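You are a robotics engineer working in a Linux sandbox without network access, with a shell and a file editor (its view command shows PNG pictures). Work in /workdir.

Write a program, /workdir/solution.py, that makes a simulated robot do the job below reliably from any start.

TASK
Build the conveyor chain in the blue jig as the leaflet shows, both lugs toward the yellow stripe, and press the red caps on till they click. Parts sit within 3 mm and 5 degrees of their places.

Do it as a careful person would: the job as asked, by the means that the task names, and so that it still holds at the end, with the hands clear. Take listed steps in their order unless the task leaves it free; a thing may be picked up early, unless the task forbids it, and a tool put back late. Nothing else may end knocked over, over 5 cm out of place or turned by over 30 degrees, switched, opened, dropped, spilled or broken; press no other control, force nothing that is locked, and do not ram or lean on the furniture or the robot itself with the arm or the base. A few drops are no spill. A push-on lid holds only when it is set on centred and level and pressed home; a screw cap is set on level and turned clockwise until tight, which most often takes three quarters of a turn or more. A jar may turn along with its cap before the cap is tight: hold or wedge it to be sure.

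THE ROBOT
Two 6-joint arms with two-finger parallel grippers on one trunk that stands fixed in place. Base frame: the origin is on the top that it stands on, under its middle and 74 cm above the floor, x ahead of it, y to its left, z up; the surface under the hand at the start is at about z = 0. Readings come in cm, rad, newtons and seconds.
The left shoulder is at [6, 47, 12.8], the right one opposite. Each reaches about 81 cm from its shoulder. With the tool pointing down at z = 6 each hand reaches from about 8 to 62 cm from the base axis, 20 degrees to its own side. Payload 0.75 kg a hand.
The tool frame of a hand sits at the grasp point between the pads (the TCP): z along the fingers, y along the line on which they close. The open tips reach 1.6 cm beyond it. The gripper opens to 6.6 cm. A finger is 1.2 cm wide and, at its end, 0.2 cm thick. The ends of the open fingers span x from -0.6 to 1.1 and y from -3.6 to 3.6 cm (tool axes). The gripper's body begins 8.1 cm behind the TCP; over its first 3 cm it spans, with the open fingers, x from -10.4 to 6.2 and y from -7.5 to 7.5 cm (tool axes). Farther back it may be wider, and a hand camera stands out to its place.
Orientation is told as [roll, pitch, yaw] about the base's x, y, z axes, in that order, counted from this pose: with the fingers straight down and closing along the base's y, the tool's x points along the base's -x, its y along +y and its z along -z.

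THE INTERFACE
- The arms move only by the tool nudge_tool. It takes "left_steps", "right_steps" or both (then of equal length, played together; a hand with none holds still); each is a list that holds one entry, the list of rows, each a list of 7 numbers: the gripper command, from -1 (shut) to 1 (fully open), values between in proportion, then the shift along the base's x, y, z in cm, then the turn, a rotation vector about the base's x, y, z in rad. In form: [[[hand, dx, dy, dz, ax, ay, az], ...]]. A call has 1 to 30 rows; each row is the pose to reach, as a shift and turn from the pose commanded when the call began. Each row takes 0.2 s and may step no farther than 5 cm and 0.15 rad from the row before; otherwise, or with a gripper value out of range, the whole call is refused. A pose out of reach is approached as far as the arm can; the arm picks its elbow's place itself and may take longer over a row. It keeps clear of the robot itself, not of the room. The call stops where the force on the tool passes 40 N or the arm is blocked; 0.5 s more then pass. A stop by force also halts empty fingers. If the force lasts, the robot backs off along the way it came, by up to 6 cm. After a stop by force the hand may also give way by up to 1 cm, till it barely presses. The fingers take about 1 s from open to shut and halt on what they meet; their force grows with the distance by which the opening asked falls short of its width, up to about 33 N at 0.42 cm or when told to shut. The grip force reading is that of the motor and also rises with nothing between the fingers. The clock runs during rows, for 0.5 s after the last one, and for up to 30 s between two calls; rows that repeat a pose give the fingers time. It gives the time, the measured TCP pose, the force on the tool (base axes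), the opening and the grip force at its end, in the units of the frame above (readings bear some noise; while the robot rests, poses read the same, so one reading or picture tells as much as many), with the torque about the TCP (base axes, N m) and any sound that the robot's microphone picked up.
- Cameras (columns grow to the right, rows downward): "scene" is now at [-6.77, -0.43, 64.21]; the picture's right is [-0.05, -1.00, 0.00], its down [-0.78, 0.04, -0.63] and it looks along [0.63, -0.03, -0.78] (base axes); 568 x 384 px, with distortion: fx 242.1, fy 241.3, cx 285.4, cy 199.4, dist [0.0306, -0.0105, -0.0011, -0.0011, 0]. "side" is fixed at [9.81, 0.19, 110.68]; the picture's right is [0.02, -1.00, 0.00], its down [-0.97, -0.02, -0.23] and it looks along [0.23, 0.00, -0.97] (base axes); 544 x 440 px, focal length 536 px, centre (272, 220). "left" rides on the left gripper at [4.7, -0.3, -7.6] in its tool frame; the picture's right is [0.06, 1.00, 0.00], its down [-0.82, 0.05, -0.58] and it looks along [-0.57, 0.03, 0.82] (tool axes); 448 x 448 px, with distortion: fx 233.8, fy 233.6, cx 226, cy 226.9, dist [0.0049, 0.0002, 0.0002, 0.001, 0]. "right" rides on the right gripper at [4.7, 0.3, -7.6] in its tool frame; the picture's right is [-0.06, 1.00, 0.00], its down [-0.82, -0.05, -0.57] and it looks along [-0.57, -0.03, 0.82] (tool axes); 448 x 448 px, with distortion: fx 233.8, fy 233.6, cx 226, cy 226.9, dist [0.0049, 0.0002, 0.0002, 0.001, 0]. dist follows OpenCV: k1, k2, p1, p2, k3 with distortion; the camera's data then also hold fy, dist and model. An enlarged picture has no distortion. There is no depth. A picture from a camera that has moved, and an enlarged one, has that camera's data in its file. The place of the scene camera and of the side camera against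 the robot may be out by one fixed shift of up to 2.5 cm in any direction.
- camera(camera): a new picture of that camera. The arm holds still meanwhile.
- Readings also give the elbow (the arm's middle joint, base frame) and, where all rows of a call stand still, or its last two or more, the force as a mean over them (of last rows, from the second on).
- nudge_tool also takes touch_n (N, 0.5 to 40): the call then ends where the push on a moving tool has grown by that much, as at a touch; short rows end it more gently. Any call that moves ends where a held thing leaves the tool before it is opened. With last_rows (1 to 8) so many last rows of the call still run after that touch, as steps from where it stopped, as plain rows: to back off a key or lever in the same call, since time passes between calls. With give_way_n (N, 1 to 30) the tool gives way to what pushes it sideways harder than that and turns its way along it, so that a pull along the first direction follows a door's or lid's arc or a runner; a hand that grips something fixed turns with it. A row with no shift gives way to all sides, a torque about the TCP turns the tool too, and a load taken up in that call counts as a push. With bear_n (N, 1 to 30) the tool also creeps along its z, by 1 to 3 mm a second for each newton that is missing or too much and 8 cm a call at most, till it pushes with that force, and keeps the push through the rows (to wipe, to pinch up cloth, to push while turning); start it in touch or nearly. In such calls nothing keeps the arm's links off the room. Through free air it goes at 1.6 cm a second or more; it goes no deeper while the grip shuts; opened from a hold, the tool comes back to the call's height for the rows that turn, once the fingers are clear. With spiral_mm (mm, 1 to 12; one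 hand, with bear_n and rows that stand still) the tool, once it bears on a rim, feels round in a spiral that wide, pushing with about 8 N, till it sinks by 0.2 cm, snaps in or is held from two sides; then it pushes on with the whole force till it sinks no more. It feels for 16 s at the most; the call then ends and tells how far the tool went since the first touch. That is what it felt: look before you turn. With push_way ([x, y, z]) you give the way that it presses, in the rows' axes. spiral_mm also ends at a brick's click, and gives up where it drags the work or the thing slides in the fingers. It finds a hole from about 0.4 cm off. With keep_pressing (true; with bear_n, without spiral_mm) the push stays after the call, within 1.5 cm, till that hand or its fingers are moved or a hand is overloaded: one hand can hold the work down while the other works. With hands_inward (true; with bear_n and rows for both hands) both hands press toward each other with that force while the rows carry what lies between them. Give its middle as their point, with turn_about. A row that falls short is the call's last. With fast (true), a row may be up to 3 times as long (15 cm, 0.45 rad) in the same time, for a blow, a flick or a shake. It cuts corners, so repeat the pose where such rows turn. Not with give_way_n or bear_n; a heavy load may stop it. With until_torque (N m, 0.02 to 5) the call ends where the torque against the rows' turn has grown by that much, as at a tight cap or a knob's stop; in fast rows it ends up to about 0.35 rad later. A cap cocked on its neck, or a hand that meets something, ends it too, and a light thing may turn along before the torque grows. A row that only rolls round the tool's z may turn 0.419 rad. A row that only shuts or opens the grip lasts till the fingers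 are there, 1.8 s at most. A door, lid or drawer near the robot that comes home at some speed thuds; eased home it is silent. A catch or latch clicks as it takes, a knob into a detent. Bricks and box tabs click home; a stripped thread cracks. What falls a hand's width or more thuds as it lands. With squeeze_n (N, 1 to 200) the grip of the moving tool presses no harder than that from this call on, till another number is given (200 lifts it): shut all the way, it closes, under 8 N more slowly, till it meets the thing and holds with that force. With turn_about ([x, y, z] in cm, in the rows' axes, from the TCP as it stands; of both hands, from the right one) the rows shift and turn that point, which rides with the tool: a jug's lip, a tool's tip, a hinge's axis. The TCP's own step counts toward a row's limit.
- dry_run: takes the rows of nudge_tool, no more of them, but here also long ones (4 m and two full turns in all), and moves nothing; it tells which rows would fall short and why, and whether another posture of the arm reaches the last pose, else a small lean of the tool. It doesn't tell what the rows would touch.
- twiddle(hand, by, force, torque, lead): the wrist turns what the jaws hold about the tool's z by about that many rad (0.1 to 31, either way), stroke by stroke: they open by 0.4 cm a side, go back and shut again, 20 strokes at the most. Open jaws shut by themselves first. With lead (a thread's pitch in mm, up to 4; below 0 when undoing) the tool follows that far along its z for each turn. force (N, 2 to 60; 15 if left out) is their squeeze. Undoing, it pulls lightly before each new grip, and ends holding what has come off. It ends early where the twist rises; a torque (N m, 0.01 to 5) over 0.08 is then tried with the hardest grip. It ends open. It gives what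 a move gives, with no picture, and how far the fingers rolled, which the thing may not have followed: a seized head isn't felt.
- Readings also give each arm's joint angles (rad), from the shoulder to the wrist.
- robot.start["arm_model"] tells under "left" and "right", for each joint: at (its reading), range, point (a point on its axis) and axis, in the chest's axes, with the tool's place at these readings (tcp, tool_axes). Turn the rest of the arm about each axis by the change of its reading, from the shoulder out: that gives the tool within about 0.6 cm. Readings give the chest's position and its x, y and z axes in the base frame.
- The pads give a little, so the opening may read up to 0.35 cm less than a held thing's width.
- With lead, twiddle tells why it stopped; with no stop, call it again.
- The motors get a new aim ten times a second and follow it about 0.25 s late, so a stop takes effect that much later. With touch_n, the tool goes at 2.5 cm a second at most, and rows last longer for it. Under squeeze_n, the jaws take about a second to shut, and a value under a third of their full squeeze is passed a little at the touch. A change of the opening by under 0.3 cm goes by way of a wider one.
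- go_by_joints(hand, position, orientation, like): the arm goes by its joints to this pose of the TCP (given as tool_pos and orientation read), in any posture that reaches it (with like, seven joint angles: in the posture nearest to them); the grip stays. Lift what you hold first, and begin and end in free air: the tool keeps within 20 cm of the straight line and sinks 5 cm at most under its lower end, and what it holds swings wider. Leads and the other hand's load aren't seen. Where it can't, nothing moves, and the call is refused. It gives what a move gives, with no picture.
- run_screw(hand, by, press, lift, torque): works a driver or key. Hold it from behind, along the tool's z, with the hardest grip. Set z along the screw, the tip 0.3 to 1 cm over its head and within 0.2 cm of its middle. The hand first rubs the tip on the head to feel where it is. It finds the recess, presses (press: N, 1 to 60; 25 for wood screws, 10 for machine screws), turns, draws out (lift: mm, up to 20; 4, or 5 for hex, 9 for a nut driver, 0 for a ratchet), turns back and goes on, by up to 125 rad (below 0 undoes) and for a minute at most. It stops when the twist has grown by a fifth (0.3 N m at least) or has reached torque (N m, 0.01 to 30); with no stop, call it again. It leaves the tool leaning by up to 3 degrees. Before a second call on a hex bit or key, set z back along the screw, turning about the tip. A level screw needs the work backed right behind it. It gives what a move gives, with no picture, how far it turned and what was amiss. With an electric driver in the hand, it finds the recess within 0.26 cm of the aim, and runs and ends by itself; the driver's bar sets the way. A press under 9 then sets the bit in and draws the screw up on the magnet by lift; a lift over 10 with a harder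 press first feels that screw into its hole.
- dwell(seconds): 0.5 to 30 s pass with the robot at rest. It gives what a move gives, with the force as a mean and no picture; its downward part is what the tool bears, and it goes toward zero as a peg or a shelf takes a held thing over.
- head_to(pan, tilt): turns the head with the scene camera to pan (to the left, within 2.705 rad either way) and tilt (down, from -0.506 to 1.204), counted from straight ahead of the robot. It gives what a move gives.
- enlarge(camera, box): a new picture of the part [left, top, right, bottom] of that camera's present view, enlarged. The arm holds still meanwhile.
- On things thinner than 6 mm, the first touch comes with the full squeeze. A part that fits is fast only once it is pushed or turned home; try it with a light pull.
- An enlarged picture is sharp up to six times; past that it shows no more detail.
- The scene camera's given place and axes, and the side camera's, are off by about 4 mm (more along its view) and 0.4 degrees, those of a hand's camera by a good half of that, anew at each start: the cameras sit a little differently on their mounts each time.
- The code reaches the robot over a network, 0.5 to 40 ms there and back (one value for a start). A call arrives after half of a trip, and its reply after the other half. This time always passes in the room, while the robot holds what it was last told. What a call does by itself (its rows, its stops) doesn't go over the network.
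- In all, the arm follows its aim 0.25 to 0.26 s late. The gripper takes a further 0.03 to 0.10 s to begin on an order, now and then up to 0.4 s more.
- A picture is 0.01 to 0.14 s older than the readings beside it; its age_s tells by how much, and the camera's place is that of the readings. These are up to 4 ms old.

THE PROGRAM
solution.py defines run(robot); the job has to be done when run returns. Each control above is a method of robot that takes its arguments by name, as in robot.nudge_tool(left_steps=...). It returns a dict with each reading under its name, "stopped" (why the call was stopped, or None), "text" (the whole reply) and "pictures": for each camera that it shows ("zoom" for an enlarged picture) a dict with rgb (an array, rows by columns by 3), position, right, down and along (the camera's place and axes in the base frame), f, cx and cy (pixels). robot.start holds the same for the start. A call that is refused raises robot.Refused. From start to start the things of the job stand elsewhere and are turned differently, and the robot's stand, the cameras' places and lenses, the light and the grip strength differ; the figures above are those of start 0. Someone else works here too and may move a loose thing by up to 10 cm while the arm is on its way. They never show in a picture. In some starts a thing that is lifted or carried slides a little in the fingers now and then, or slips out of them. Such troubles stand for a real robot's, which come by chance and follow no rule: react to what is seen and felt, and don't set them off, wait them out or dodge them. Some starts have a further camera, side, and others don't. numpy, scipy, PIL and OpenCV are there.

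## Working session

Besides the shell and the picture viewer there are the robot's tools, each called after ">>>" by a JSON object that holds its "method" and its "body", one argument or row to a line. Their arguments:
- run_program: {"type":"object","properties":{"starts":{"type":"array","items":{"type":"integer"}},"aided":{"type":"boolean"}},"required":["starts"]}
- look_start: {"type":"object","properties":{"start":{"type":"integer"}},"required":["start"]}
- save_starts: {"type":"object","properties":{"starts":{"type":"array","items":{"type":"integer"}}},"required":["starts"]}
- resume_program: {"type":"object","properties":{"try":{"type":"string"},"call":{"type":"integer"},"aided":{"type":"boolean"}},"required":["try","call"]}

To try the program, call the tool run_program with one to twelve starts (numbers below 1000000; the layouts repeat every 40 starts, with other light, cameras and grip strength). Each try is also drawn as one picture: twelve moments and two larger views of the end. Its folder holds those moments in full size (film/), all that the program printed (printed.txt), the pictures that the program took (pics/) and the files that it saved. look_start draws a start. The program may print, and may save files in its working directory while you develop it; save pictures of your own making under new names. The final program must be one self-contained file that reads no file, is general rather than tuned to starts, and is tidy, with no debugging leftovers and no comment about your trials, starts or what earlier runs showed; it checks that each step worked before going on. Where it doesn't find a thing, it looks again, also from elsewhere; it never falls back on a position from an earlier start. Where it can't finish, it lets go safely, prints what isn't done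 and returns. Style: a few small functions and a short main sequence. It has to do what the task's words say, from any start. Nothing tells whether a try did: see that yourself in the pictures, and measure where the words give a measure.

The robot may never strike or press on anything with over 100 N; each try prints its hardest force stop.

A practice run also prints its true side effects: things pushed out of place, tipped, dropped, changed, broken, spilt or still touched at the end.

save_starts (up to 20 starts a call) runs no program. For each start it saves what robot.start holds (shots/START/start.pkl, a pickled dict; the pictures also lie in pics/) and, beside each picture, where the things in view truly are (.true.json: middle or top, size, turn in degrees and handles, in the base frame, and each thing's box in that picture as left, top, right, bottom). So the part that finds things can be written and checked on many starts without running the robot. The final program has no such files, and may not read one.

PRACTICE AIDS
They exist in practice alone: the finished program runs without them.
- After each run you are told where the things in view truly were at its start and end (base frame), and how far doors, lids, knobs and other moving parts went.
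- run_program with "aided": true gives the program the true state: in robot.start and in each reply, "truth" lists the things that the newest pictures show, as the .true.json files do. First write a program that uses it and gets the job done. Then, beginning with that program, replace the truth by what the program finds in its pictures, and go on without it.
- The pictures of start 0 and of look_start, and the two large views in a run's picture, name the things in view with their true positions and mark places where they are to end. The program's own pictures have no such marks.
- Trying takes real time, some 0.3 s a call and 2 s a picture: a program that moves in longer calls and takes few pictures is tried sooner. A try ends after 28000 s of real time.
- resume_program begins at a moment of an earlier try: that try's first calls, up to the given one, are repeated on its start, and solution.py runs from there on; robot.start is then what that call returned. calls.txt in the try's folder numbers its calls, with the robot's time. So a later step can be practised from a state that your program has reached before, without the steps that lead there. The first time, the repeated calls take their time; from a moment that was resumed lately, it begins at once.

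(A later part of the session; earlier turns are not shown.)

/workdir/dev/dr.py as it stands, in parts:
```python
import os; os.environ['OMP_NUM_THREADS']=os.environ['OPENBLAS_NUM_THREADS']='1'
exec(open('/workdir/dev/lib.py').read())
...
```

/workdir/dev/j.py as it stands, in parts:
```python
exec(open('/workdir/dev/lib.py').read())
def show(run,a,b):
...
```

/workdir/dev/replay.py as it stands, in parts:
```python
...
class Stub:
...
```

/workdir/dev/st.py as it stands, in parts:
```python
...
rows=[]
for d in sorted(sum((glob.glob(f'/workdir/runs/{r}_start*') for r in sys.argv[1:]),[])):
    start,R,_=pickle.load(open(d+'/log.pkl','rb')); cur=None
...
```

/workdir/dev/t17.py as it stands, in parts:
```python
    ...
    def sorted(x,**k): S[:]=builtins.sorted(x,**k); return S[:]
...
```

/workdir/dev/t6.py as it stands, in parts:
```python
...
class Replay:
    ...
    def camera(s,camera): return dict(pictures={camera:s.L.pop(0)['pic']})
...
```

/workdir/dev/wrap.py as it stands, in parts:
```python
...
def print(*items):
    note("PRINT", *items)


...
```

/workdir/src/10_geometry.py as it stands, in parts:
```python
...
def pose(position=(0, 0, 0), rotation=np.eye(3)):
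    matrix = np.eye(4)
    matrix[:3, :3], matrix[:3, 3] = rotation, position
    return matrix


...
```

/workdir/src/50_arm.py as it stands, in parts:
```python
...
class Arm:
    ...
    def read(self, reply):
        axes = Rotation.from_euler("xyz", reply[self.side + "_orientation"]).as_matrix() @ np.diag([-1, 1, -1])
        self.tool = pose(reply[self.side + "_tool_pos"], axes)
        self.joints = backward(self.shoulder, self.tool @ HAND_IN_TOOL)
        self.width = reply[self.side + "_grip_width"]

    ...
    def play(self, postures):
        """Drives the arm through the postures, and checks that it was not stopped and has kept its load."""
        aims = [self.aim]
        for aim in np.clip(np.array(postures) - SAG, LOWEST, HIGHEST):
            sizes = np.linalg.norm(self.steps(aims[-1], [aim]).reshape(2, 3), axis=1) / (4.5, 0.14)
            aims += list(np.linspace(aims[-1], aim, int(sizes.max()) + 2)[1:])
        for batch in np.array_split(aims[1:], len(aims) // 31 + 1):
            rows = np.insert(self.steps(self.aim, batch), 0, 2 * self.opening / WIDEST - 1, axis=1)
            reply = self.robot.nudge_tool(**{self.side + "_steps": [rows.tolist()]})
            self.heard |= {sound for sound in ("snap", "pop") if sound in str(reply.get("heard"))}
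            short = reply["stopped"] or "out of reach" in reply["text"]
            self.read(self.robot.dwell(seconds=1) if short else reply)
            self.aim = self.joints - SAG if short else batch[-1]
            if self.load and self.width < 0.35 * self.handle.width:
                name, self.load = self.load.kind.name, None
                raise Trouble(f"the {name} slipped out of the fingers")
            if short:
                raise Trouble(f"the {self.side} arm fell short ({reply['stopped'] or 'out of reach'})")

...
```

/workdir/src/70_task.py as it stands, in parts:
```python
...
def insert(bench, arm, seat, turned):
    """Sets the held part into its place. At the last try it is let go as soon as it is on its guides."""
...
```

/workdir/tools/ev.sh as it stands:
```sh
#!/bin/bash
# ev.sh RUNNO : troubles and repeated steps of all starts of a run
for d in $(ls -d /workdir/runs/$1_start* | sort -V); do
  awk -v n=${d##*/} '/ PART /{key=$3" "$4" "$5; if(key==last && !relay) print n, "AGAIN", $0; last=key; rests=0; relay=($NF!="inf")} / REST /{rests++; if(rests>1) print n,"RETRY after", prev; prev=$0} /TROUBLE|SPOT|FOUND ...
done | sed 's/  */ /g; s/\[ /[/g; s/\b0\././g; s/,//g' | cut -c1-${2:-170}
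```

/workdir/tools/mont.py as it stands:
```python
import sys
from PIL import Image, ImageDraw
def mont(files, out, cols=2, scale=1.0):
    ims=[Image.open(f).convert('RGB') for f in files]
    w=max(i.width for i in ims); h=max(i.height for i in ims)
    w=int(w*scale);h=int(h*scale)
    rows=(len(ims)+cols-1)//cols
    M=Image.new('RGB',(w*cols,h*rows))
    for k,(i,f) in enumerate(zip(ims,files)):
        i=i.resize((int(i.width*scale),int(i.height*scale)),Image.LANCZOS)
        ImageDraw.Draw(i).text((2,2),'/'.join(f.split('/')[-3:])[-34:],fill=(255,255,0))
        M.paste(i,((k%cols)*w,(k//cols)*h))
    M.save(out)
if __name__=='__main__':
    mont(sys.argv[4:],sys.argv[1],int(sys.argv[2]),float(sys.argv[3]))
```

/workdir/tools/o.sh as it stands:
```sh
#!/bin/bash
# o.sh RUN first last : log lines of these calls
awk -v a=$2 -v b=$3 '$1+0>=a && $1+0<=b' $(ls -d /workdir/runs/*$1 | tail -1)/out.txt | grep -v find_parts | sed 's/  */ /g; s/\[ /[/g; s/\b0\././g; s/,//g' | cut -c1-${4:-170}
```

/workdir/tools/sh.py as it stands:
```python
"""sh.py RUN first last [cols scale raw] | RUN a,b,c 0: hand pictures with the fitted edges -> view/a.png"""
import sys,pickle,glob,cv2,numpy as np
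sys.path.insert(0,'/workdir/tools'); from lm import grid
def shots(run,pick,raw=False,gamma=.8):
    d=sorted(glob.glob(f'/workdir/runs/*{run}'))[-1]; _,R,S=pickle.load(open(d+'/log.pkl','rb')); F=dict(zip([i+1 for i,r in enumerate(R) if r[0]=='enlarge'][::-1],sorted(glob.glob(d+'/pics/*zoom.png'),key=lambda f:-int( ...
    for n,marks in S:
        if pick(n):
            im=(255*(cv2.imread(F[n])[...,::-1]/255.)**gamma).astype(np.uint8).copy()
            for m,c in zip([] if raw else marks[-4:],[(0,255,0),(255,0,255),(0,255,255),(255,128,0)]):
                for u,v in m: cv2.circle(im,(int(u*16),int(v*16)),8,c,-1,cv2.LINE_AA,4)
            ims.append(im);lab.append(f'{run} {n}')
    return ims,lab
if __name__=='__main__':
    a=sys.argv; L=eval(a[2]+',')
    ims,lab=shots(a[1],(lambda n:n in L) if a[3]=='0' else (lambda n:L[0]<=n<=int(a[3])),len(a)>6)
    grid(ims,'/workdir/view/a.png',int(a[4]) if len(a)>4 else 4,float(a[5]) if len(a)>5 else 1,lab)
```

>>> {"method": "run_program", "body": {
  "starts": [82,84,86,87,92,93,97,99]
}}

```text
start 82: the program ran to its end; ended at 964 s after 648 calls; force stops 0; side effects: none; picture: runs/021_start82/film.png
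truly, at the start (base frame, cm): pin link middle [22.7, 3.1, 2.3], turned -27.0 degrees; lug plate middle [25.1, -27.3, 1.4], turned 23.0 degrees; pin link middle [16.8, 28.4, 2.3], turned -27.0 degrees; lug plate middle [24.8, -44.4, 1.4], turned 149.0 degrees; bush link middle [12.9, 19.8, 1.4], turned -19.0 degrees; inner plate middle [39.6, 27.3, 1.6], turned -94.0 degrees; bush link middle [40.5, -2.2, 1.4], turned -16.0 degrees; inner plate middle [45.6, 26.8, 1.6], turned -97.0 degrees; bush link middle [49.7, -32.4, 1.4], turned -129.0 degrees; inner plate middle [51.6, 26.3, 1.6], turned -94.0 degrees; chain roller middle [37.8, -21.4, 0.9], turned 73.0 degrees; chain roller middle [34.7, -31.1, 0.9], turned -151.0 degrees; chain roller middle [42.1, -12.7, 0.9], turned 62.0 degrees; chain roller middle [16.6, -31.0, 0.9], turned 85.0 degrees; chain roller middle [23.1, -5.8, 0.9], turned -21.0 degrees; chain roller middle [47.6, -41.9, 0.9], turned -107.0 degrees
truly, at the end (base frame, cm): pin link middle [31.5, -7.3, 3.8], turned -90.0 degrees; lug plate middle [32.0, 5.3, 6.0], turned -90.0 degrees; pin link middle [31.5, 5.3, 3.8], turned 90.0 degrees; lug plate middle [32.0, -7.3, 6.0], turned -89.0 degrees; bush link middle [31.5, 11.6, 3.2], turned 90.0 degrees; inner plate middle [31.5, 11.7, 4.4], turned -90.0 degrees; bush link middle [31.5, -1.0, 3.3], turned 90.0 degrees; inner plate middle [31.5, -1.0, 4.4], turned -90.0 degrees; bush link middle [31.5, -13.6, 3.2], turned -91.0 degrees; inner plate middle [31.5, -13.7, 4.4], turned 89.0 degrees; chain roller middle [31.5, 2.2, 3.2], turned -31.0 degrees; chain roller middle [31.6, -10.5, 3.2], turned -6.0 degrees; chain roller middle [31.5, 8.5, 3.2], turned 95.0 degrees; chain roller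 middle [31.5, -4.2, 3.2], turned -74.0 degrees; chain roller middle [31.5, 14.8, 3.2], turned -47.0 degrees; chain roller middle [31.5, -16.8, 3.2], turned -152.0 degrees
leaflet [ 0.  0. -0.] snaps 4 pops 0 calls 648 troubles 0 parts 21 rests 20

start 84: the program ran to its end; ended at 1255 s after 832 calls; force stops 0; side effects: none; picture: runs/021_start84/film.png
truly, at the start (base frame, cm): pin link middle [48.2, 0.3, 2.3], turned 99.0 degrees; lug plate middle [53.9, -24.6, 1.4], turned -132.0 degrees; pin link middle [47.5, 22.8, 2.3], turned -176.0 degrees; lug plate middle [30.3, -28.7, 1.4], turned 151.0 degrees; bush link middle [48.0, 38.4, 1.4], turned 62.0 degrees; inner plate middle [26.9, 30.7, 1.6], turned -85.0 degrees; bush link middle [43.5, 11.9, 1.4], turned 94.0 degrees; inner plate middle [32.9, 31.2, 1.6], turned -88.0 degrees; bush link middle [28.3, 11.7, 1.4], turned -53.0 degrees; inner plate middle [38.8, 31.6, 1.6], turned -85.0 degrees; chain roller middle [29.4, -14.6, 0.9], turned 158.0 degrees; chain roller middle [22.0, -20.6, 0.9], turned 119.0 degrees; chain roller middle [44.9, -22.2, 0.9], turned 111.0 degrees; chain roller middle [61.7, -39.4, 0.9], turned 114.0 degrees; chain roller middle [15.0, -1.4, 0.9], turned -131.0 degrees; chain roller middle [17.0, -32.5, 0.9], turned -170.0 degrees
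truly, at the end (base frame, cm): pin link middle [36.5, -2.3, 3.8], turned 91.0 degrees; lug plate middle [37.0, 10.3, 6.0], turned -91.0 degrees; pin link middle [36.5, 10.4, 3.8], turned 89.0 degrees; lug plate middle [37.0, -2.2, 6.0], turned -89.0 degrees; bush link middle [36.5, 16.6, 3.2], turned 91.0 degrees; inner plate middle [36.5, -8.6, 4.4], turned 89.0 degrees; bush link middle [36.5, 4.0, 3.3], turned 90.0 degrees; inner plate middle [36.5, 4.0, 4.4], turned -90.0 degrees; bush link middle [36.5, -8.6, 3.2], turned -91.0 degrees; inner plate middle [36.5, 16.6, 4.4], turned -89.0 degrees; chain roller middle [36.5, 13.5, 3.2], turned -24.0 degrees; chain roller middle [36.5, 7.2, 3.2], turned -16.0 degrees; chain roller middle [36.4, 0.9, 3.2], turned 141.0 degrees; chain roller middle [36.5, -11.7, 3.2], turned 144.0 degrees; chain roller middle [36.5, 19.7, 3.2], turned -85.0 degrees; chain roller middle [36.6, -5.5, 3.2], turned 40.0 degrees
leaflet [0. 0. 0.] snaps 4 pops 0 calls 832 troubles 3 parts 25 rests 21

start 86: the program ran to its end; ended at 1143 s after 761 calls; force stops 0; side effects: none; picture: runs/021_start86/film.png
truly, at the start (base frame, cm): pin link middle [28.1, 17.7, 2.3], turned 166.0 degrees; lug plate middle [10.5, -22.8, 1.4], turned -161.0 degrees; pin link middle [23.2, 28.1, 2.3], turned -95.0 degrees; lug plate middle [61.0, -34.0, 1.4], turned -114.0 degrees; bush link middle [12.6, 14.5, 1.4], turned 36.0 degrees; inner plate middle [43.2, 36.3, 1.6], turned -96.0 degrees; bush link middle [44.1, 12.6, 1.4], turned -98.0 degrees; inner plate middle [49.2, 35.6, 1.6], turned -99.0 degrees; bush link middle [45.2, -2.5, 1.4], turned 106.0 degrees; inner plate middle [55.1, 34.9, 1.6], turned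 -96.0 degrees; chain roller middle [25.7, -12.8, 0.9], turned 90.0 degrees; chain roller middle [41.9, -24.5, 0.9], turned -20.0 degrees; chain roller middle [33.0, -29.9, 0.9], turned 108.0 degrees; chain roller middle [48.1, -39.8, 0.9], turned 143.0 degrees; chain roller middle [24.6, -41.1, 0.9], turned 63.0 degrees; chain roller middle [30.4, -18.7, 0.9], turned 167.0 degrees
truly, at the end (base frame, cm): pin link middle [36.5, -2.3, 3.8], turned 90.0 degrees; lug plate middle [37.0, 10.3, 6.0], turned -91.0 degrees; pin link middle [36.4, 10.3, 3.8], turned 90.0 degrees; lug plate middle [37.1, -2.3, 6.0], turned -89.0 degrees; bush link middle [36.5, 16.6, 3.2], turned -90.0 degrees; inner plate middle [36.5, 16.5, 4.4], turned 90.0 degrees; bush link middle [36.5, 4.0, 3.3], turned 91.0 degrees; inner plate middle [36.6, 4.0, 4.4], turned 91.0 degrees; bush link middle [36.5, -8.6, 3.2], turned 89.0 degrees; inner plate middle [36.6, -8.6, 4.4], turned -91.0 degrees; chain roller middle [36.4, 19.7, 3.2], turned -15.0 degrees; chain roller middle [36.5, 7.2, 3.2], turned 130.0 degrees; chain roller middle [36.6, 0.9, 3.2], turned 2.0 degrees; chain roller middle [36.6, -5.5, 3.2], turned -38.0 degrees; chain roller middle [36.5, -11.7, 3.2], turned -60.0 degrees; chain roller middle [36.5, 13.4, 3.2], turned -13.0 degrees
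leaflet [ 0.9  0.4 -0.1] snaps 4 pops 0 calls 761 troubles 3 parts 24 rests 19

start 87: the program ran to its end; ended at 1140 s after 757 calls; force stops 0; side effects: none; picture: runs/021_start87/film.png
truly, at the start (base frame, cm): pin link middle [11.3, 8.4, 2.3], turned 140.0 degrees; lug plate middle [48.4, -35.1, 1.4], turned -9.0 degrees; pin link middle [22.5, 28.0, 2.3], turned 176.0 degrees; lug plate middle [46.0, -25.0, 1.4], turned 2.0 degrees; bush link middle [42.9, 24.8, 1.4], turned -27.0 degrees; inner plate middle [35.8, 38.3, 1.6], turned -77.0 degrees; bush link middle [56.1, 27.8, 1.4], turned -179.0 degrees; inner plate middle [41.6, 39.5, 1.6], turned -80.0 degrees; bush link middle [47.1, -1.8, 1.4], turned 48.0 degrees; inner plate middle [47.5, 40.8, 1.6], turned -77.0 degrees; chain roller middle [50.3, 11.2, 0.9], turned -20.0 degrees; chain roller middle [30.2, 6.3, 0.9], turned 54.0 degrees; chain roller middle [42.2, -11.7, 0.9], turned 58.0 degrees; chain roller middle [55.7, -25.2, 0.9], turned -116.0 degrees; chain roller middle [9.5, -18.9, 0.9], turned 171.0 degrees; chain roller middle [19.9, -3.5, 0.9], turned 4.0 degrees
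truly, at the end (base frame, cm): pin link middle [36.5, -2.3, 3.8], turned 90.0 degrees; lug plate middle [36.9, -2.3, 6.0], turned -90.0 degrees; pin link middle [36.5, 10.3, 3.8], turned 90.0 degrees; lug plate middle [37.1, 10.3, 6.0], turned -90.0 degrees; bush link middle [36.5, 4.0, 3.3], turned -91.0 degrees; inner plate middle [36.5, -8.6, 4.4], turned 90.0 degrees; bush link middle [36.5, 16.6, 3.2], turned 90.0 degrees; inner plate middle [36.5, 4.0, 4.4], turned -91.0 degrees; bush link middle [36.5, -8.6, 3.2], turned 90.0 degrees; inner plate middle [36.5, 16.6, 4.4], turned 90.0 degrees; chain roller middle [36.4, 19.7, 3.2], turned -81.0 degrees; chain roller middle [36.5, 13.4, 3.2], turned 117.0 degrees; chain roller middle [36.4, 0.9, 3.2], turned -48.0 degrees; chain roller middle [36.5, -11.8, 3.2], turned -131.0 degrees; chain roller middle [36.5, -5.5, 3.2], turned -10.0 degrees; chain roller middle [36.6, 7.1, 3.2], turned 123.0 degrees
leaflet [-0. -0.  0.] snaps 4 pops 0 calls 757 troubles 2 parts 24 rests 20

start 92: the program ran to its end; ended at 1242 s after 730 calls; force stops 4, the hardest at 56 N; side effects: none; picture: runs/021_start92/film.png
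truly, at the start (base frame, cm): pin link middle [12.7, 21.7, 2.3], turned 47.0 degrees; lug plate middle [20.4, -19.7, 1.4], turned -69.0 degrees; pin link middle [7.2, 32.7, 2.3], turned -9.0 degrees; lug plate middle [8.1, -32.5, 1.4], turned 54.0 degrees; bush link middle [31.7, 25.4, 1.4], turned -91.0 degrees; inner plate middle [21.8, 35.7, 1.6], turned -69.0 degrees; bush link middle [35.3, 14.0, 1.4], turned 107.0 degrees; inner plate middle [27.4, 37.7, 1.6], turned -72.0 degrees; bush link middle [14.9, 7.0, 1.4], turned -109.0 degrees; inner plate middle [33.0, 39.8, 1.6], turned -69.0 degrees; chain roller middle [34.4, 3.2, 0.9], turned 89.0 degrees; chain roller middle [36.1, -43.1, 0.9], turned 145.0 degrees; chain roller middle [28.1, -20.0, 0.9], turned -13.0 degrees; chain roller middle [34.5, -28.8, 0.9], turned -159.0 degrees; chain roller middle [38.6, -36.6, 0.9], turned -135.0 degrees; chain roller middle [39.3, -7.9, 0.9], turned 139.0 degrees
truly, at the end (base frame, cm): pin link middle [13.6, 20.6, 2.3], turned 44.0 degrees; lug plate middle [20.4, -19.7, 1.4], turned -69.0 degrees; pin link middle [12.6, 20.3, 1.0], turned 47.0 degrees; lug plate middle [7.5, -32.7, 1.4], turned 61.0 degrees; bush link middle [31.7, 25.4, 1.4], turned -91.0 degrees; inner plate middle [21.8, 35.7, 1.6], turned -69.0 degrees; bush link middle [35.3, 14.0, 1.4], turned 107.0 degrees; inner plate middle [27.4, 37.7, 1.6], turned -72.0 degrees; bush link middle [14.9, 7.0, 1.4], turned -109.0 degrees; inner plate middle [33.0, 39.8, 1.6], turned -69.0 degrees; chain roller middle [34.4, 3.2, 0.9], turned 89.0 degrees; chain roller middle [36.1, -43.1, 0.9], turned 145.0 degrees; chain roller middle [28.1, -20.0, 0.9], turned -13.0 degrees; chain roller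 middle [34.5, -28.8, 0.9], turned -159.0 degrees; chain roller middle [38.6, -36.6, 0.9], turned -135.0 degrees; chain roller middle [39.3, -7.9, 0.9], turned 139.0 degrees
leaflet [-0.   0.9 -0. ] snaps 0 pops 0 calls 730 troubles 10 parts 9 rests 0  717 PRINT Not finished, as a pin link could not be put in. Still to put in: 2 x pin link, 3 x bush link, 6 x roller, 3 x inner plate, 2 x lug plate, 4 x cap.

start 93: the program ran to its end; ended at 1384 s after 924 calls; force stops 0; side effects: none; picture: runs/021_start93/film.png
truly, at the start (base frame, cm): pin link middle [28.3, 11.1, 2.3], turned 154.0 degrees; lug plate middle [9.4, -9.1, 1.4], turned -81.0 degrees; pin link middle [28.0, 39.6, 2.3], turned -127.0 degrees; lug plate middle [27.4, -12.4, 1.4], turned 71.0 degrees; bush link middle [24.8, 24.9, 1.4], turned -180.0 degrees; inner plate middle [42.5, 34.8, 1.6], turned -110.0 degrees; bush link middle [45.3, 12.7, 1.4], turned -124.0 degrees; inner plate middle [48.1, 32.7, 1.6], turned -113.0 degrees; bush link middle [39.2, -29.4, 1.4], turned 36.0 degrees; inner plate middle [53.8, 30.6, 1.6], turned -110.0 degrees; chain roller middle [59.3, -25.9, 0.9], turned -4.0 degrees; chain roller middle [50.4, -21.9, 0.9], turned -158.0 degrees; chain roller middle [30.8, -41.4, 0.9], turned 79.0 degrees; chain roller middle [38.5, -44.7, 0.9], turned -53.0 degrees; chain roller middle [19.8, -29.9, 0.9], turned 30.0 degrees; chain roller middle [55.9, -33.0, 0.9], turned 32.0 degrees
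truly, at the end (base frame, cm): pin link middle [36.5, -2.3, 3.8], turned -90.0 degrees; lug plate middle [37.0, 10.3, 6.0], turned -90.0 degrees; pin link middle [36.5, 10.3, 3.8], turned -90.0 degrees; lug plate middle [27.2, -13.4, 1.4], turned 59.0 degrees; bush link middle [36.5, 16.6, 3.2], turned -90.0 degrees; inner plate middle [36.5, 16.6, 4.4], turned -90.0 degrees; bush link middle [36.5, 4.0, 3.3], turned -91.0 degrees; inner plate middle [36.5, 4.0, 4.4], turned 89.0 degrees; bush link middle [36.5, -8.6, 3.2], turned -90.0 degrees; inner plate middle [36.5, -8.6, 4.4], turned -90.0 degrees; chain roller middle [36.4, 13.5, 3.2], turned -122.0 degrees; chain roller middle [36.4, 19.8, 3.2], turned 127.0 degrees; chain roller middle [36.6, -5.4, 3.2], turned -27.0 degrees; chain roller middle [36.5, -11.7, 3.2], turned -64.0 degrees; chain roller middle [36.5, 7.2, 3.2], turned -167.0 degrees; chain roller middle [36.4, 0.9, 3.2], turned 137.0 degrees
leaflet [-0. -0. -0.] snaps 4 pops 0 calls 924 troubles 5 parts 27 rests 23

start 97: the program ran to its end; ended at 2021 s after 1296 calls; force stops 0; side effects: pin cap on the floor; picture: runs/021_start97/film.png
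truly, at the start (base frame, cm): pin link middle [3.9, 22.4, 2.3], turned -159.0 degrees; lug plate middle [38.2, -14.2, 1.4], turned 94.0 degrees; pin link middle [17.1, 20.1, 2.3], turned -76.0 degrees; lug plate middle [18.1, -2.1, 1.4], turned -85.0 degrees; bush link middle [32.9, 43.3, 1.4], turned -176.0 degrees; inner plate middle [27.2, 33.2, 1.6], turned -83.0 degrees; bush link middle [35.0, 12.7, 1.4], turned 4.0 degrees; inner plate middle [33.1, 33.7, 1.6], turned -86.0 degrees; bush link middle [39.0, -1.3, 1.4], turned 91.0 degrees; inner plate middle [39.1, 34.3, 1.6], turned -83.0 degrees; chain roller middle [5.5, -18.6, 0.9], turned -83.0 degrees; chain roller middle [31.2, -22.7, 0.9], turned 70.0 degrees; chain roller middle [55.1, -19.2, 0.9], turned -25.0 degrees; chain roller middle [45.4, -23.0, 0.9], turned -16.0 degrees; chain roller middle [0.8, -29.6, 0.9], turned -168.0 degrees; chain roller middle [24.5, -19.4, 0.9], turned -35.0 degrees
truly, at the end (base frame, cm): pin link middle [26.5, 10.3, 3.8], turned 89.0 degrees; lug plate middle [27.0, -2.4, 6.0], turned -90.0 degrees; pin link middle [26.5, -2.4, 3.8], turned 91.0 degrees; lug plate middle [27.0, 10.3, 6.0], turned -91.0 degrees; bush link middle [26.5, 16.6, 3.2], turned 91.0 degrees; inner plate middle [26.5, -8.7, 4.4], turned 89.0 degrees; bush link middle [26.4, 3.9, 3.3], turned -90.0 degrees; inner plate middle [26.4, 3.9, 4.4], turned 90.0 degrees; bush link middle [26.5, -8.6, 3.2], turned -90.0 degrees; inner plate middle [26.5, 16.6, 4.4], turned -89.0 degrees; chain roller middle [26.5, 19.7, 3.2], turned 82.0 degrees; chain roller middle [26.4, 0.8, 3.2], turned 13.0 degrees; chain roller middle [26.6, 13.5, 3.2], turned 6.0 degrees; chain roller middle [26.5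, -11.8, 3.2], turned 150.0 degrees; chain roller middle [0.8, -29.6, 0.9], turned -168.0 degrees; chain roller middle [26.5, -5.5, 3.2], turned 98.0 degrees
leaflet [-0.   0.9  0. ] snaps 3 pops 0 calls 1296 troubles 14 parts 23 rests 18 1284 PRINT Not finished, as a cap could not be put in. Still to put in: 1 x cap.

start 99: the program ran to its end; ended at 1595 s after 1057 calls; force stops 0; side effects: none; picture: runs/021_start99/film.png
truly, at the start (base frame, cm): pin link middle [17.4, 7.6, 2.3], turned -105.0 degrees; lug plate middle [24.0, -48.7, 1.4], turned 16.0 degrees; pin link middle [23.1, 19.1, 2.3], turned -108.0 degrees; lug plate middle [36.6, -37.3, 1.4], turned -142.0 degrees; bush link middle [40.9, 15.2, 1.4], turned -145.0 degrees; inner plate middle [24.6, 30.2, 1.6], turned -92.0 degrees; bush link middle [25.7, -4.0, 1.4], turned 98.0 degrees; inner plate middle [30.6, 29.9, 1.6], turned -95.0 degrees; bush link middle [41.1, -9.6, 1.4], turned 132.0 degrees; inner plate middle [36.6, 29.6, 1.6], turned -92.0 degrees; chain roller middle [42.4, -25.5, 0.9], turned 104.0 degrees; chain roller middle [53.8, -33.7, 0.9], turned -112.0 degrees; chain roller middle [45.5, -17.3, 0.9], turned 96.0 degrees; chain roller middle [9.8, 0.9, 0.9], turned 64.0 degrees; chain roller middle [6.6, -25.7, 0.9], turned 76.0 degrees; chain roller middle [24.8, -26.8, 0.9], turned -23.0 degrees
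truly, at the end (base frame, cm): pin link middle [31.5, -7.3, 3.8], turned -91.0 degrees; lug plate middle [32.1, -7.3, 6.0], turned -91.0 degrees; pin link middle [31.5, 5.3, 3.8], turned -90.0 degrees; lug plate middle [32.0, 5.2, 6.0], turned -90.0 degrees; bush link middle [31.5, 11.6, 3.2], turned -91.0 degrees; inner plate middle [31.5, 11.5, 4.4], turned -91.0 degrees; bush link middle [31.5, -1.0, 3.3], turned 91.0 degrees; inner plate middle [31.5, -1.0, 4.4], turned 91.0 degrees; bush link middle [31.5, -13.6, 3.2], turned 90.0 degrees; inner plate middle [31.5, -13.6, 4.4], turned 90.0 degrees; chain roller middle [31.5, 2.1, 3.2], turned -167.0 degrees; chain roller middle [31.5, -16.8, 3.2], turned -97.0 degrees; chain roller middle [31.4, 8.5, 3.2], turned 156.0 degrees; chain roller middle [31.5, 14.7, 3.2], turned 4.0 degrees; chain roller middle [31.6, -4.2, 3.2], turned 77.0 degrees; chain roller middle [31.5, -10.4, 3.2], turned -156.0 degrees
leaflet [ 0.9  0.4 -0. ] snaps 4 pops 0 calls 1057 troubles 5 parts 27 rests 35
```

```bash
cd /workdir && cp -r src keep/src021; bash tools/ev.sh 021 150 | sed 's/021_start//; s/ slipped out of the fingers/ SLIP/'
```

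```text
84 66 TROUBLE the pin link is not seen where it should be
84 82 SPOT [46.61 -7.63] .05 [46.58 -7.26 -.01 .02 -.02 1.73]
84 AGAIN 82 PART pin link 1 [46.58 -7.26 -.01] right .20 [. -90. 180.] inf
84 246 TROUBLE the roller SLIP
84 261 SPOT [28.5 -15.21] .00 [28.62 -15.44 .08 -.01 . -. ]
84 RETRY after 647 REST lug plate [-.04 -.03 1.11 -.33 .09 -.03]
84 671 TROUBLE the cap SLIP
84 691 SPOT [20.15 28.95] .00 [19.95 28.89 .15 -.03 .02 . ]
86 67 TROUBLE the pin link SLIP
86 158 TROUBLE the bush link SLIP
86 179 SPOT [11.72 14.58] .00 [11.66 14.56 -.11 .01 .02 -2.53]
86 AGAIN 179 PART bush link -2 [11.66 14.56 -.11] left .05 [. 90. .] inf
86 619 l move 972.80 [25.84 22.19 12.66] [.08 -.06 .66 -.52 .04 .2 ] w .00 F [3.7 -4.7 .7] heard: thud
86 619 TROUBLE the cap SLIP
86 639 SPOT [30.3 10.98] .00 [30.26 10.91 .11 -.02 .02 . ]
87 33 TROUBLE the pin link is not seen where it should be
87 48 SPOT [23.02 33.4 ] .01 [23.3 33.47 . -. -.01 -.02]
87 AGAIN 48 PART pin link -1 [23.3 33.47 . ] left .26 [. 90. 180.] inf
87 251 TROUBLE the roller SLIP
87 271 SPOT [28.36 1.66] .02 [27.95 1.86 .17 -.01 .02 -. ]
92 41 TROUBLE the pin link SLIP
92 94 SPOT [13.5 18.25] .00 [14.79 19.95 1.32 .94 -1.75 -1.52]
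92 AGAIN 94 PART pin link -1 [14.79 19.95 1.32] left inf [-25. -100. .] inf
92 94 RESCUE 4.24 left [14.79 19.95 1.32 .94 -1.75 -1.52] [. . . 1.25 -1.25 1.18]
92 99 TROUBLE the left arm fell short (stopped in row 6 (left hand): the force on the tool passed its limit at 56 N (the readings are from af
92 153 SPOT [13.5 18.25] .00 [14.37 19.98 1.37 .94 -1.75 -1.5 ]
92 AGAIN 153 PART pin link -1 [14.37 19.98 1.37] left inf [-25. -100. 180.] inf
92 153 RESCUE 7.05 left [14.37 19.98 1.37 .94 -1.75 -1.5 ] [. . . 1.09 1.09 -1.28]
92 158 TROUBLE the left arm fell short (stopped in row 6 (left hand): the force on the tool passed its limit at 40 N (the readings are from a
92 212 SPOT [13.75 21.11] .01 none
92 216 SPOT [17.75 1.5 ] .00 none
92 218 SPOT [13. -33.] .12 [8.83 -32.17 -.02 -.06 .12 -2.2 ]
92 AGAIN 218 PART pin link -1 [8.83 -32.17 -.02] right 2.01 [28. 50. 180.] 1.94
92 227 TROUBLE the fingers missed the pin link
92 281 SPOT [13.76 21.12] .01 none
92 285 SPOT [18. 1.75] .00 none
92 290 SPOT [-8. 12.75] .03 none
92 295 SPOT [13.25 -33. ] .13 none
92 299 SPOT [50. 61.75] .00 none
92 303 SPOT [2.25 -32.5 ] .13 none
92 315 TROUBLE the left arm fell short (stopped in row 5 (left hand): the force on the tool passed its limit at 54 N (the readings are from a
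92 369 SPOT [13.76 21.09] .01 none
92 373 SPOT [18. 1.75] .00 none
92 377 SPOT [44.5 61.75] .00 none
92 381 SPOT [13. -33.] .13 none
92 386 SPOT [-6.75 12.25] .03 none
92 390 SPOT [34.75 -1.75] .03 none
92 AGAIN 390 PART pin link -1 [13.39 20.98 -.02] left .17 [10. -90. .] inf
92 402 TROUBLE the fingers missed the pin link
92 456 SPOT [14. 21.29] .01 none
92 460 SPOT [17.75 1.5 ] .00 none
92 462 SPOT [13. -33.] .13 none
92 467 SPOT [-10. 13.25] .00 none
92 472 SPOT [-8.25 -17. ] .00 none
92 474 SPOT [2. -32.25] .13 none
92 AGAIN 474 PART pin link -1 [13.62 21.15 -.03] left .48 [10. 50. .] inf
92 485 TROUBLE the left arm fell short (stopped in row 5 (left hand): the force on the tool passed its limit at 47 N (the readings are from a
92 538 SPOT [13.99 21.29] .01 none
92 542 SPOT [18.25 2. ] .00 none
92 544 SPOT [13.25 -33. ] .13 none
92 549 SPOT [-7. 12.5] .03 none
92 552 SPOT [44.5 61.75] .00 none
92 556 SPOT [-5.5 -34.5] .12 none
92 AGAIN 556 PART pin link -1 [13.69 21.51 -.06] left .55 [-12. -90. .] inf
92 565 TROUBLE the pin link is not seen where it should be
92 619 SPOT [13.98 21.3 ] .02 none
92 623 SPOT [18.25 2. ] .00 none
92 625 SPOT [13.25 -33. ] .13 none
92 630 SPOT [-6.75 10.25] .14 none
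92 635 SPOT [2.25 -32.5 ] .13 none
92 639 SPOT [18.5 16. ] .01 none
92 AGAIN 639 PART pin link -1 [13.72 21.52 -.05] left .93 [. -50. .] inf
92 646 TROUBLE something is in the way of the left hand
92 699 SPOT [14.01 21.28] .04 none
92 703 SPOT [17.5 1.25] .00 none
92 705 SPOT [13.25 -33. ] .13 none
92 710 SPOT [-7. 12.25] .03 none
92 713 SPOT [44.5 61.75] .00 none
92 717 TROUBLE the right arm fell short (stopped in row 10 (right hand): the arm was blocked; the commanded pose is now the measured one)
93 58 TROUBLE the pin link is not seen where it should be
93 73 SPOT [24.79 16.3 ] .00 [24.73 16.73 .07 .01 .01 -.53]
93 AGAIN 73 PART pin link 1 [24.73 16.73 .07] left .16 [10. 90. .] inf
93 RETRY after 99 REST pin link [.23 .2 .32 .45 -.24 .19]
93 RETRY after 466 REST roller [-.19 .04 1.65 .09 .29 -.02]
93 618 TROUBLE the lug plate SLIP
93 AGAIN 635 PART lug plate -1 [36.88 9.95 4.69] left .01 [. . .] inf
93 640 TROUBLE the lug plate is not seen where it should be
93 661 SPOT [17.81 -1.65] .00 [17.76 -1.86 .11 -.01 -.02 -2.34]
93 AGAIN 661 PART lug plate -1 [17.76 -1.86 .11] left .01 [. 180. .] inf
93 702 r move 1099.50 [25.81 -21.61 12.45] [.07 .14 .45 .03 -.25 .11] w .00 F [3.0 4.6 .3] heard: thud
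93 702 TROUBLE the lug plate SLIP
93 AGAIN 719 PART lug plate 1 [36.96 -2.48 4.6 ] right .09 [10. 180. .] inf
93 730 TROUBLE the fingers missed the lug plate
93 RETRY after 781 REST cap [.1 .19 .69 .43 -.36 -.1 ]
93 RETRY after 893 REST cap [-.04 .02 .53 -.02 -.08 .07]
97 99 r move 151.00 [26.24 -11.54 10.46] [.08 .23 .46 .28 -.22 .1 ] w .00 F [4.4 6.3 1.0] heard: thud
97 99 TROUBLE the bush link SLIP
97 118 SPOT [38.78 -1.67] .04 [38.88 -1.59 -.01 -. -.01 1.55]
97 AGAIN 118 PART bush link 2 [38.88 -1.59 -.01] right .11 [. -90. .] inf
97 326 r move 508.00 [24.25 -19.39 10.42] [.09 -.03 .42 .41 -.55 -.22] w .00 F [1.0 .1 -3.2] heard: thud
97 326 TROUBLE the roller SLIP
97 356 TROUBLE the roller SLIP
97 377 SPOT [30.58 -22.91] .00 none
97 379 SPOT [24.39 -19.41] .01 [24.38 -19.4 .1 .01 .01 . ]
97 AGAIN 379 PART roller .50 [30.42 -22.78 .09] right .01 [. 90. 270.] inf
97 620 l move 959.80 [13.28 12.91 10.4 ] [.01 .08 .4 -.52 -.22 .19] w .00 F [1.4 -1.4 -2.4] heard: thud thud
97 620 TROUBLE the cap SLIP
97 673 SPOT [32.25 33.25] .00 none
97 675 SPOT [38.25 35. ] .00 none
97 677 SPOT [26.25 32.75] .00 none
97 680 SPOT [54. -18.25] .17 none
97 682 SPOT [24.5 -17. ] .00 none
97 772 TROUBLE no further cap is found
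97 820 SPOT [32.25 33.5 ] .00 none
97 822 SPOT [38.25 35.25] .00 none
97 824 SPOT [26.25 33. ] .00 none
97 827 SPOT [-.75 8. ] .17 none
97 830 SPOT [53.25 -18.5 ] .17 none
97 830 TROUBLE no further cap is found
97 877 SPOT [32.25 33.5 ] .00 none
97 879 SPOT [38.25 35. ] .00 none
97 881 SPOT [26.25 32.75] .00 none
97 884 SPOT [-.75 8. ] .17 none
97 886 SPOT [51.5 61.75] .00 none
97 886 TROUBLE no further cap is found
97 933 SPOT [32.25 33.25] .00 none
97 935 SPOT [38.25 35. ] .00 none
97 937 SPOT [26.25 33. ] .00 none
97 940 SPOT [-.75 7.75] .17 none
97 943 SPOT [53.5 -18.25] .19 none
97 943 TROUBLE no further cap is found
97 990 SPOT [32.25 33.25] .00 none
97 992 SPOT [38.25 35. ] .00 none
97 994 SPOT [26.25 32.75] .00 none
97 997 SPOT [-.75 8. ] .17 none
97 1000 SPOT [53.5 -18.5] .24 none
97 1000 TROUBLE no further cap is found
97 1047 SPOT [32.25 33.25] .00 none
97 1049 SPOT [38. 34.5] .00 none
97 1051 SPOT [26.25 32.75] .00 none
97 1054 SPOT [-.75 8. ] .17 none
97 1056 SPOT [51.5 61.75] .00 none
97 1056 TROUBLE no further cap is found
97 1103 SPOT [32.25 33.25] .00 none
97 1105 SPOT [38. 34.5] .00 none
97 1107 SPOT [26.5 33. ] .00 none
97 1110 SPOT [-.75 7.75] .17 none
97 1113 SPOT [53.75 -18.5 ] .75 none
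97 1113 TROUBLE no further cap is found
97 1160 SPOT [32.25 33.5 ] .00 none
97 1162 SPOT [38.25 34.75] .00 none
97 1164 SPOT [26.25 33. ] .00 none
97 1167 SPOT [-.75 8. ] .17 none
97 1170 SPOT [53.75 -18.25] 1.10 none
97 1170 TROUBLE no further cap is found
97 1217 SPOT [32.25 33.5 ] .00 none
97 1219 SPOT [38.25 35. ] .00 none
97 1221 SPOT [26.25 33. ] .00 none
97 1224 SPOT [-.75 8. ] .17 none
97 1227 SPOT [53.75 -18.25] 1.31 none
97 1227 TROUBLE no further cap is found
97 1274 SPOT [32.25 33.25] .00 none
97 1276 SPOT [38.25 35. ] .00 none
97 1278 SPOT [26.25 33. ] .00 none
97 1281 SPOT [-.75 8. ] .17 none
97 1284 SPOT [54. -18.25] 1.72 none
97 1284 TROUBLE no further cap is found
99 AGAIN 89 PART pin link 1 [31.95 -7.47 1.79] right .01 [. -90. .] inf
99 RETRY after 171 REST bush link [.18 .09 4. .36 -.37 -.25]
99 RETRY after 181 REST bush link [.21 .17 3.97 .42 -.61 -.01]
99 RETRY after 186 REST bush link [.1 .08 4.06 .33 -.58 -.13]
99 196 TROUBLE the bush link does not go in
99 227 SPOT [17.84 4.01] .00 [18.17 3.9 .09 . -.01 2.6 ]
99 AGAIN 227 PART bush link -2 [18.17 3.9 .09] left .06 [. 90. 180.] inf
99 RETRY after 244 REST bush link [.14 .11 4.07 .29 -.39 -.04]
99 RETRY after 249 REST bush link [.11 .13 4.16 .2 -.2 -.29]
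99 RETRY after 254 REST bush link [.18 .16 4.17 .15 -.38 -.09]
99 265 TROUBLE the bush link does not go in
99 295 SPOT [17.83 4.26] .00 [17.77 3.98 .01 .01 .01 1.57]
99 AGAIN 295 PART bush link -2 [17.77 3.98 .01] left .21 [. -90. 180.] inf
99 RETRY after 324 REST bush link [.2 .04 4.14 .26 -.1 .15]
99 RETRY after 336 REST bush link [.1 .06 4.09 .32 -.26 .13]
99 RETRY after 348 REST bush link [.16 .01 4.17 .25 -.3 -.17]
99 360 TROUBLE the bush link does not go in
99 391 SPOT [17.69 -5.86] .00 [17.71 -5.78 -.04 .01 -.01 2.09]
99 AGAIN 391 PART bush link -2 [17.71 -5.78 -.04] left .21 [. -90. .] inf
99 RETRY after 412 REST bush link [.06 .18 3.85 .42 -.29 .18]
99 RETRY after 423 REST bush link [.18 .18 3.99 .39 -.62 -.38]
99 453 TROUBLE the bush link SLIP
99 474 SPOT [26.28 -3.95] .00 [26.1 -4.07 -.11 .01 .01 1.71]
99 AGAIN 474 PART bush link 0 [26.1 -4.07 -.11] right .12 [. -100. 180.] inf
99 835 TROUBLE the lug plate SLIP
99 855 SPOT [36.53 -37.02] .00 [36.62 -36.94 .06 .01 -.01 -2.47]
99 AGAIN 855 PART lug plate -1 [36.62 -36.94 .06] right 1.10 [-12. . .] inf
```

```bash
cd /workdir && bash tools/o.sh 021_start93 632 641 150 | grep -v "settle\|move"; bash tools/o.sh 021_start93 716 752 150 | grep -v "settle\|move\|find_lying"; echo; bash tools/o.sh 021_start97 340 345 150 | grep -v "settle\|move"; echo;  bash tools/o.sh 021_start86 80 86 150 | grep -v "settle\|move"; python tools/sh.py 021_start93 635,719,748,749,750,751 0 4 0.7; cp view/a.png view/b.png;  python tools/sh.py 021_start97 340 345 4 0.7; python tools/mont.py view/c.png 1 1 view/b.png view/a.png
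```

```text
 634 fit learn 848 .74 [-.01 .1 -.01 .62 .11 -.08] z -.08
 635 fit inspect 742 .75 [. .01 .02 .01 -.01 -.01] z -.06
 635 fit inspect 274 .51 [.12 .24 .09 .04 -.4 -.19] z 4.70
 635 fit inspect 247 .52 [.19 .27 -.31 .64 -13.36 -.79] z 4.77
 635 SEATED lug plate -1.00 [.12 .24 .09 .04 -.4 -.19] .51
 635 PART lug plate -1 [36.88 9.95 4.69] left .01 [. . .] inf
 637 fit learn 281 .50 [.08 .02 .04 -1.98 -1. -.52] z 4.71
 640 fit pick 252 .47 [.03 -.17 -.2 .27 -. .31] z 4.51
 640 PRINT Looking again as the lug plate is not seen where it should be.
 640 TROUBLE the lug plate is not seen where it should be
 718 fit learn 862 .78 [. -.08 -.01 -.38 .26 -.18] z -.04
 719 fit inspect 684 .78 [.01 .03 .02 -.03 -.13 .07] z -.03
 719 fit inspect 276 .53 [-.02 .26 -.15 .67 .91 -.46] z 4.47
 719 fit inspect 277 .53 [-.12 .27 -.23 .89 4.91 -.49] z 4.85
 719 SEATED lug plate 1.00 [-.02 .26 -.15 .66 .92 -.46] .53
 719 PART lug plate 1 [36.96 -2.48 4.6 ] right .09 [10. 180. .] inf
 722 fit learn 198 .62 [.05 -.04 -.35 -4.31 .13 -.26] z 4.17
 725 fit pick 174 .53 [.05 .02 -.15 -.43 .05 .04] z 4.03
 729 PICK lug plate [-.03 -.01 -.02 .22 .1 -.05]
 730 r grip 1129.40 [39.35 -2.45 4.83] w .00 F [1.4 1.2 -.5]
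 730 PRINT Looking again as the fingers missed the lug plate.
 730 TROUBLE the fingers missed the lug plate
 731 r grip 1130.30 [39.35 -2.44 4.84] w 1.19 F [-3.2 -3.1 -.2]
 747 fit learn 1013 .78 [-. .19 .01 .48 .26 -.03] z .07
 748 fit inspect 819 .77 [-.01 -. .01 -.04 . .03] z .08
 748 fit inspect 268 .51 [.09 .17 -.03 2.1 -.72 -.68] z 4.60
 748 fit inspect 264 .52 [.13 .17 -.51 2.18 -3.7 -.58] z 4.58
 748 SEATED lug plate 1.00 [.09 .17 -.03 2.11 -.7 -.68] .51
 748 PART cap -1.50 [46.61 21.21 . ] left .06 [. 90. 135.] inf

 342 fit learn 1094 .73 [-.12 .2 .05 1. -.08 -.03] z -.01
 343 fit inspect 876 .73 [-. -. -.01 .13 .09 .01] z -.01
 343 fit inspect 181 .30 [.03 -.24 -.14 .5 -1.03 -.02] z 2.20
 343 fit inspect 88 .60 [-.05 -.08 -2.73 -1.85 -1.83 .49] z .38
 343 SEATED roller -.50 [-.05 -.08 -1.96 -1.85 -1.83 .49] .60
 343 PART roller .50 [30.97 -22.67 . ] right .01 [. 90. 270.] inf
```

View /workdir/view/c.png

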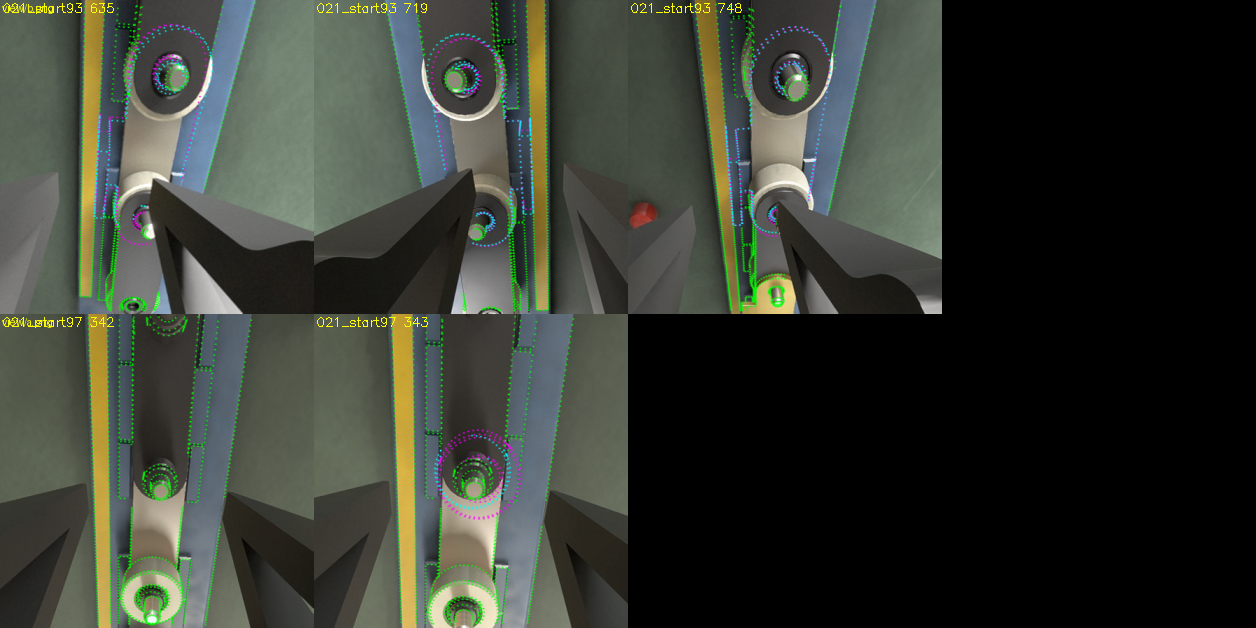

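```bash
cd /workdir && grep -h SEATED runs/019*/out.txt runs/020*/out.txt | awk '{k=$3; a[k]=a[k]" "$NF} END{for(k in a) print k, a[k]}' | python -c "
import sys,numpy as np
for l in sys.stdin:
    w=l.split(); v=np.sort(np.array(w[1:],float)); print(w[0],len(v),v[:5],np.median(v))"; bash tools/o.sh 021_start86 66 90 150 | grep -v "settle\|find_ly" | head -12; bash tools/o.sh 021_start97 326 356 150 | grep -v "settle\|fit " 
```

```text
inner 64 [0.43 0.43 0.45 0.48 0.7 ] 0.75
cap 80 [0.73 0.74 0.74 0.75 0.75] 0.82
lug 40 [0.71 0.72 0.73 0.73 0.73] 0.79
bush 60 [0.63 0.68 0.68 0.68 0.69] 0.74
roller 121 [0.5  0.64 0.64 0.66 0.67] 0.79
pin 41 [0.68 0.7  0.71 0.71 0.71] 0.78
 66 l move 99.10 [24.15 18.9 9.93] [-.01 .04 -.07 .1 -.09 -.64] w .71 F [-.6 -.9 -4.5]
 66 INJECT 13 23
 67 l move 104.80 [35.92 .99 9.4 ] [.22 .06 -.6 .65 .28 -.06] w .00 F [-4.9 8.2 -1.8]
 67 PRINT Looking again as the pin link slipped out of the fingers.
 67 TROUBLE the pin link slipped out of the fingers
 68 l grip 105.70 [35.86 .88 9.41] w 1.20 F [-1.9 2.4 -.6]
 69 l move 112.20 [24.92 40.14 23.38] [-.08 .14 .38 -.19 -.82 -.18] w 1.20 F [3.3 -1.9 2.1]
 326 r move 508.00 [24.25 -19.39 10.42] [.09 -.03 .42 .41 -.55 -.22] w .00 F [1.0 .1 -3.2] heard: thud
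 326 PRINT Looking again as the roller slipped out of the fingers.
 326 TROUBLE the roller slipped out of the fingers
 327 r grip 508.90 [24.27 -19.35 10.43] w 1.21 F [2.6 3.4 -.6]
 328 r move 511.80 [24.64 -40.06 23.36] [-.36 -.06 .36 .23 -.93 .2 ] w 1.21 F [.1 .8 -3.7]
 340 l move 521.50 [26.02 7.24 9.5 ] [-. .19 -.5 .89 .2 -.1 ] w 4.58 F [-2.8 6.8 -1.8]
 343 SEATED roller -.50 [-.05 -.08 -1.96 -1.85 -1.83 .49] .60
 343 PART roller .50 [30.97 -22.67 . ] right .01 [. 90. 270.] inf
 344 l move 525.70 [26.04 7.2 10.09] [-.04 .13 .09 -.22 -.23 -.18] w 4.58 F [-.5 -.1 -3.7]
 345 l move 529.50 [24.59 39.83 23.38] [-.41 -.17 .38 -.44 -.64 -. ] w 4.58 F [-.2 -1.3 -1.9]
 346 r move 532.70 [30.9 -22.82 9.8 ] [-.07 -.15 -.2 -.59 .43 -.01] w 1.21 F [-3.6 -4.9 -.7]
 349 r move 535.90 [30.83 -22.77 2.81] [-.1 -.09 .11 -.14 -.17 .05] w 4.60 F [-.4 .6 1.6]
 354 r move 541.80 [30.99 -22.72 .16] [.04 -.08 -.04 -.28 .02 -.1 ] w 4.60 F [1.6 .6 2.3]
 354 PICK roller [-.09 -.02 -.04 .09 .27 -.1 ]
 355 r grip 543.20 [30.98 -22.8 .12] w 3.28 F [1.6 .9 .1]
 355 INJECT 7 17
 356 r move 547.80 [30.9 -23.03 10.2 ] [-.08 -.23 .2 .08 -.47 -.27] w .00 F [.8 -.5 -2.9]
 356 PRINT Looking again as the roller slipped out of the fingers.
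 356 TROUBLE the roller slipped out of the fingers
```

```bash
cd /workdir && cat > dev/rp2.py <<'E'
"""rp2.py SRCDIR RUN: replays a run and stores the inspect views -> runs/RUN/insp.pkl"""
import os; os.environ['OMP_NUM_THREADS']=os.environ['OPENBLAS_NUM_THREADS']='1'
import sys; sys.path.insert(0,'/workdir/dev'); from replay import *
cv2.setNumThreads(1)
for run in sys.argv[2:]:
    M=types.ModuleType('m'); sys.modules['m']=M; G=M.__dict__
    for f in sorted(glob.glob(sys.argv[1]+'/*.py')): exec(compile(open(f).read(),f,'exec'),G)
    d='/workdir/runs/'+run; rob=Stub(d); out=[]; G['note']=G['print']=lambda *a:None; fit0=G['fit']
    def fit(view,shape,guess,cov,pivot=None,hidden=None):
        found=fit0(view,shape,guess,cov,pivot,hidden); f=sys._getframe(1)
        if f.f_code.co_name=='inspect' and pivot is not None:
            L=f.f_locals; b=L['bench']
            out.append(dict(run=run,call=rob.i,view=dict(rgb=view.rgb,focal=view.focal,centre=view.centre,camera=view.camera.copy(),clear=np.packbits(view.clear)),jig=found.pose.copy(),kind=L['kind'].name,place=L['place'],built=[(k.name,s) for k,s in b.built],pegs={k:v.copy() for k,v in b.pegs.items()},who=sys._getframe(3).f_code.co_name))
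        return found
    G['fit']=fit
    try: G['run'](rob)
    except Exception as e: print(run,repr(e))
    pickle.dump(out,open(d+'/insp.pkl','wb')); print(run,len(out))
E
(python dev/rp2.py keep/src019 019_start41 019_start46 019_start55 019_start58 & python dev/rp2.py keep/src021 021_start93 021_start99 021_start86 021_start84; wait)
```

```text
019_start41 21
019_start46 21
019_start55 20
019_start58 21
021_start93 23
021_start99 26
021_start86 22
021_start84 21
```

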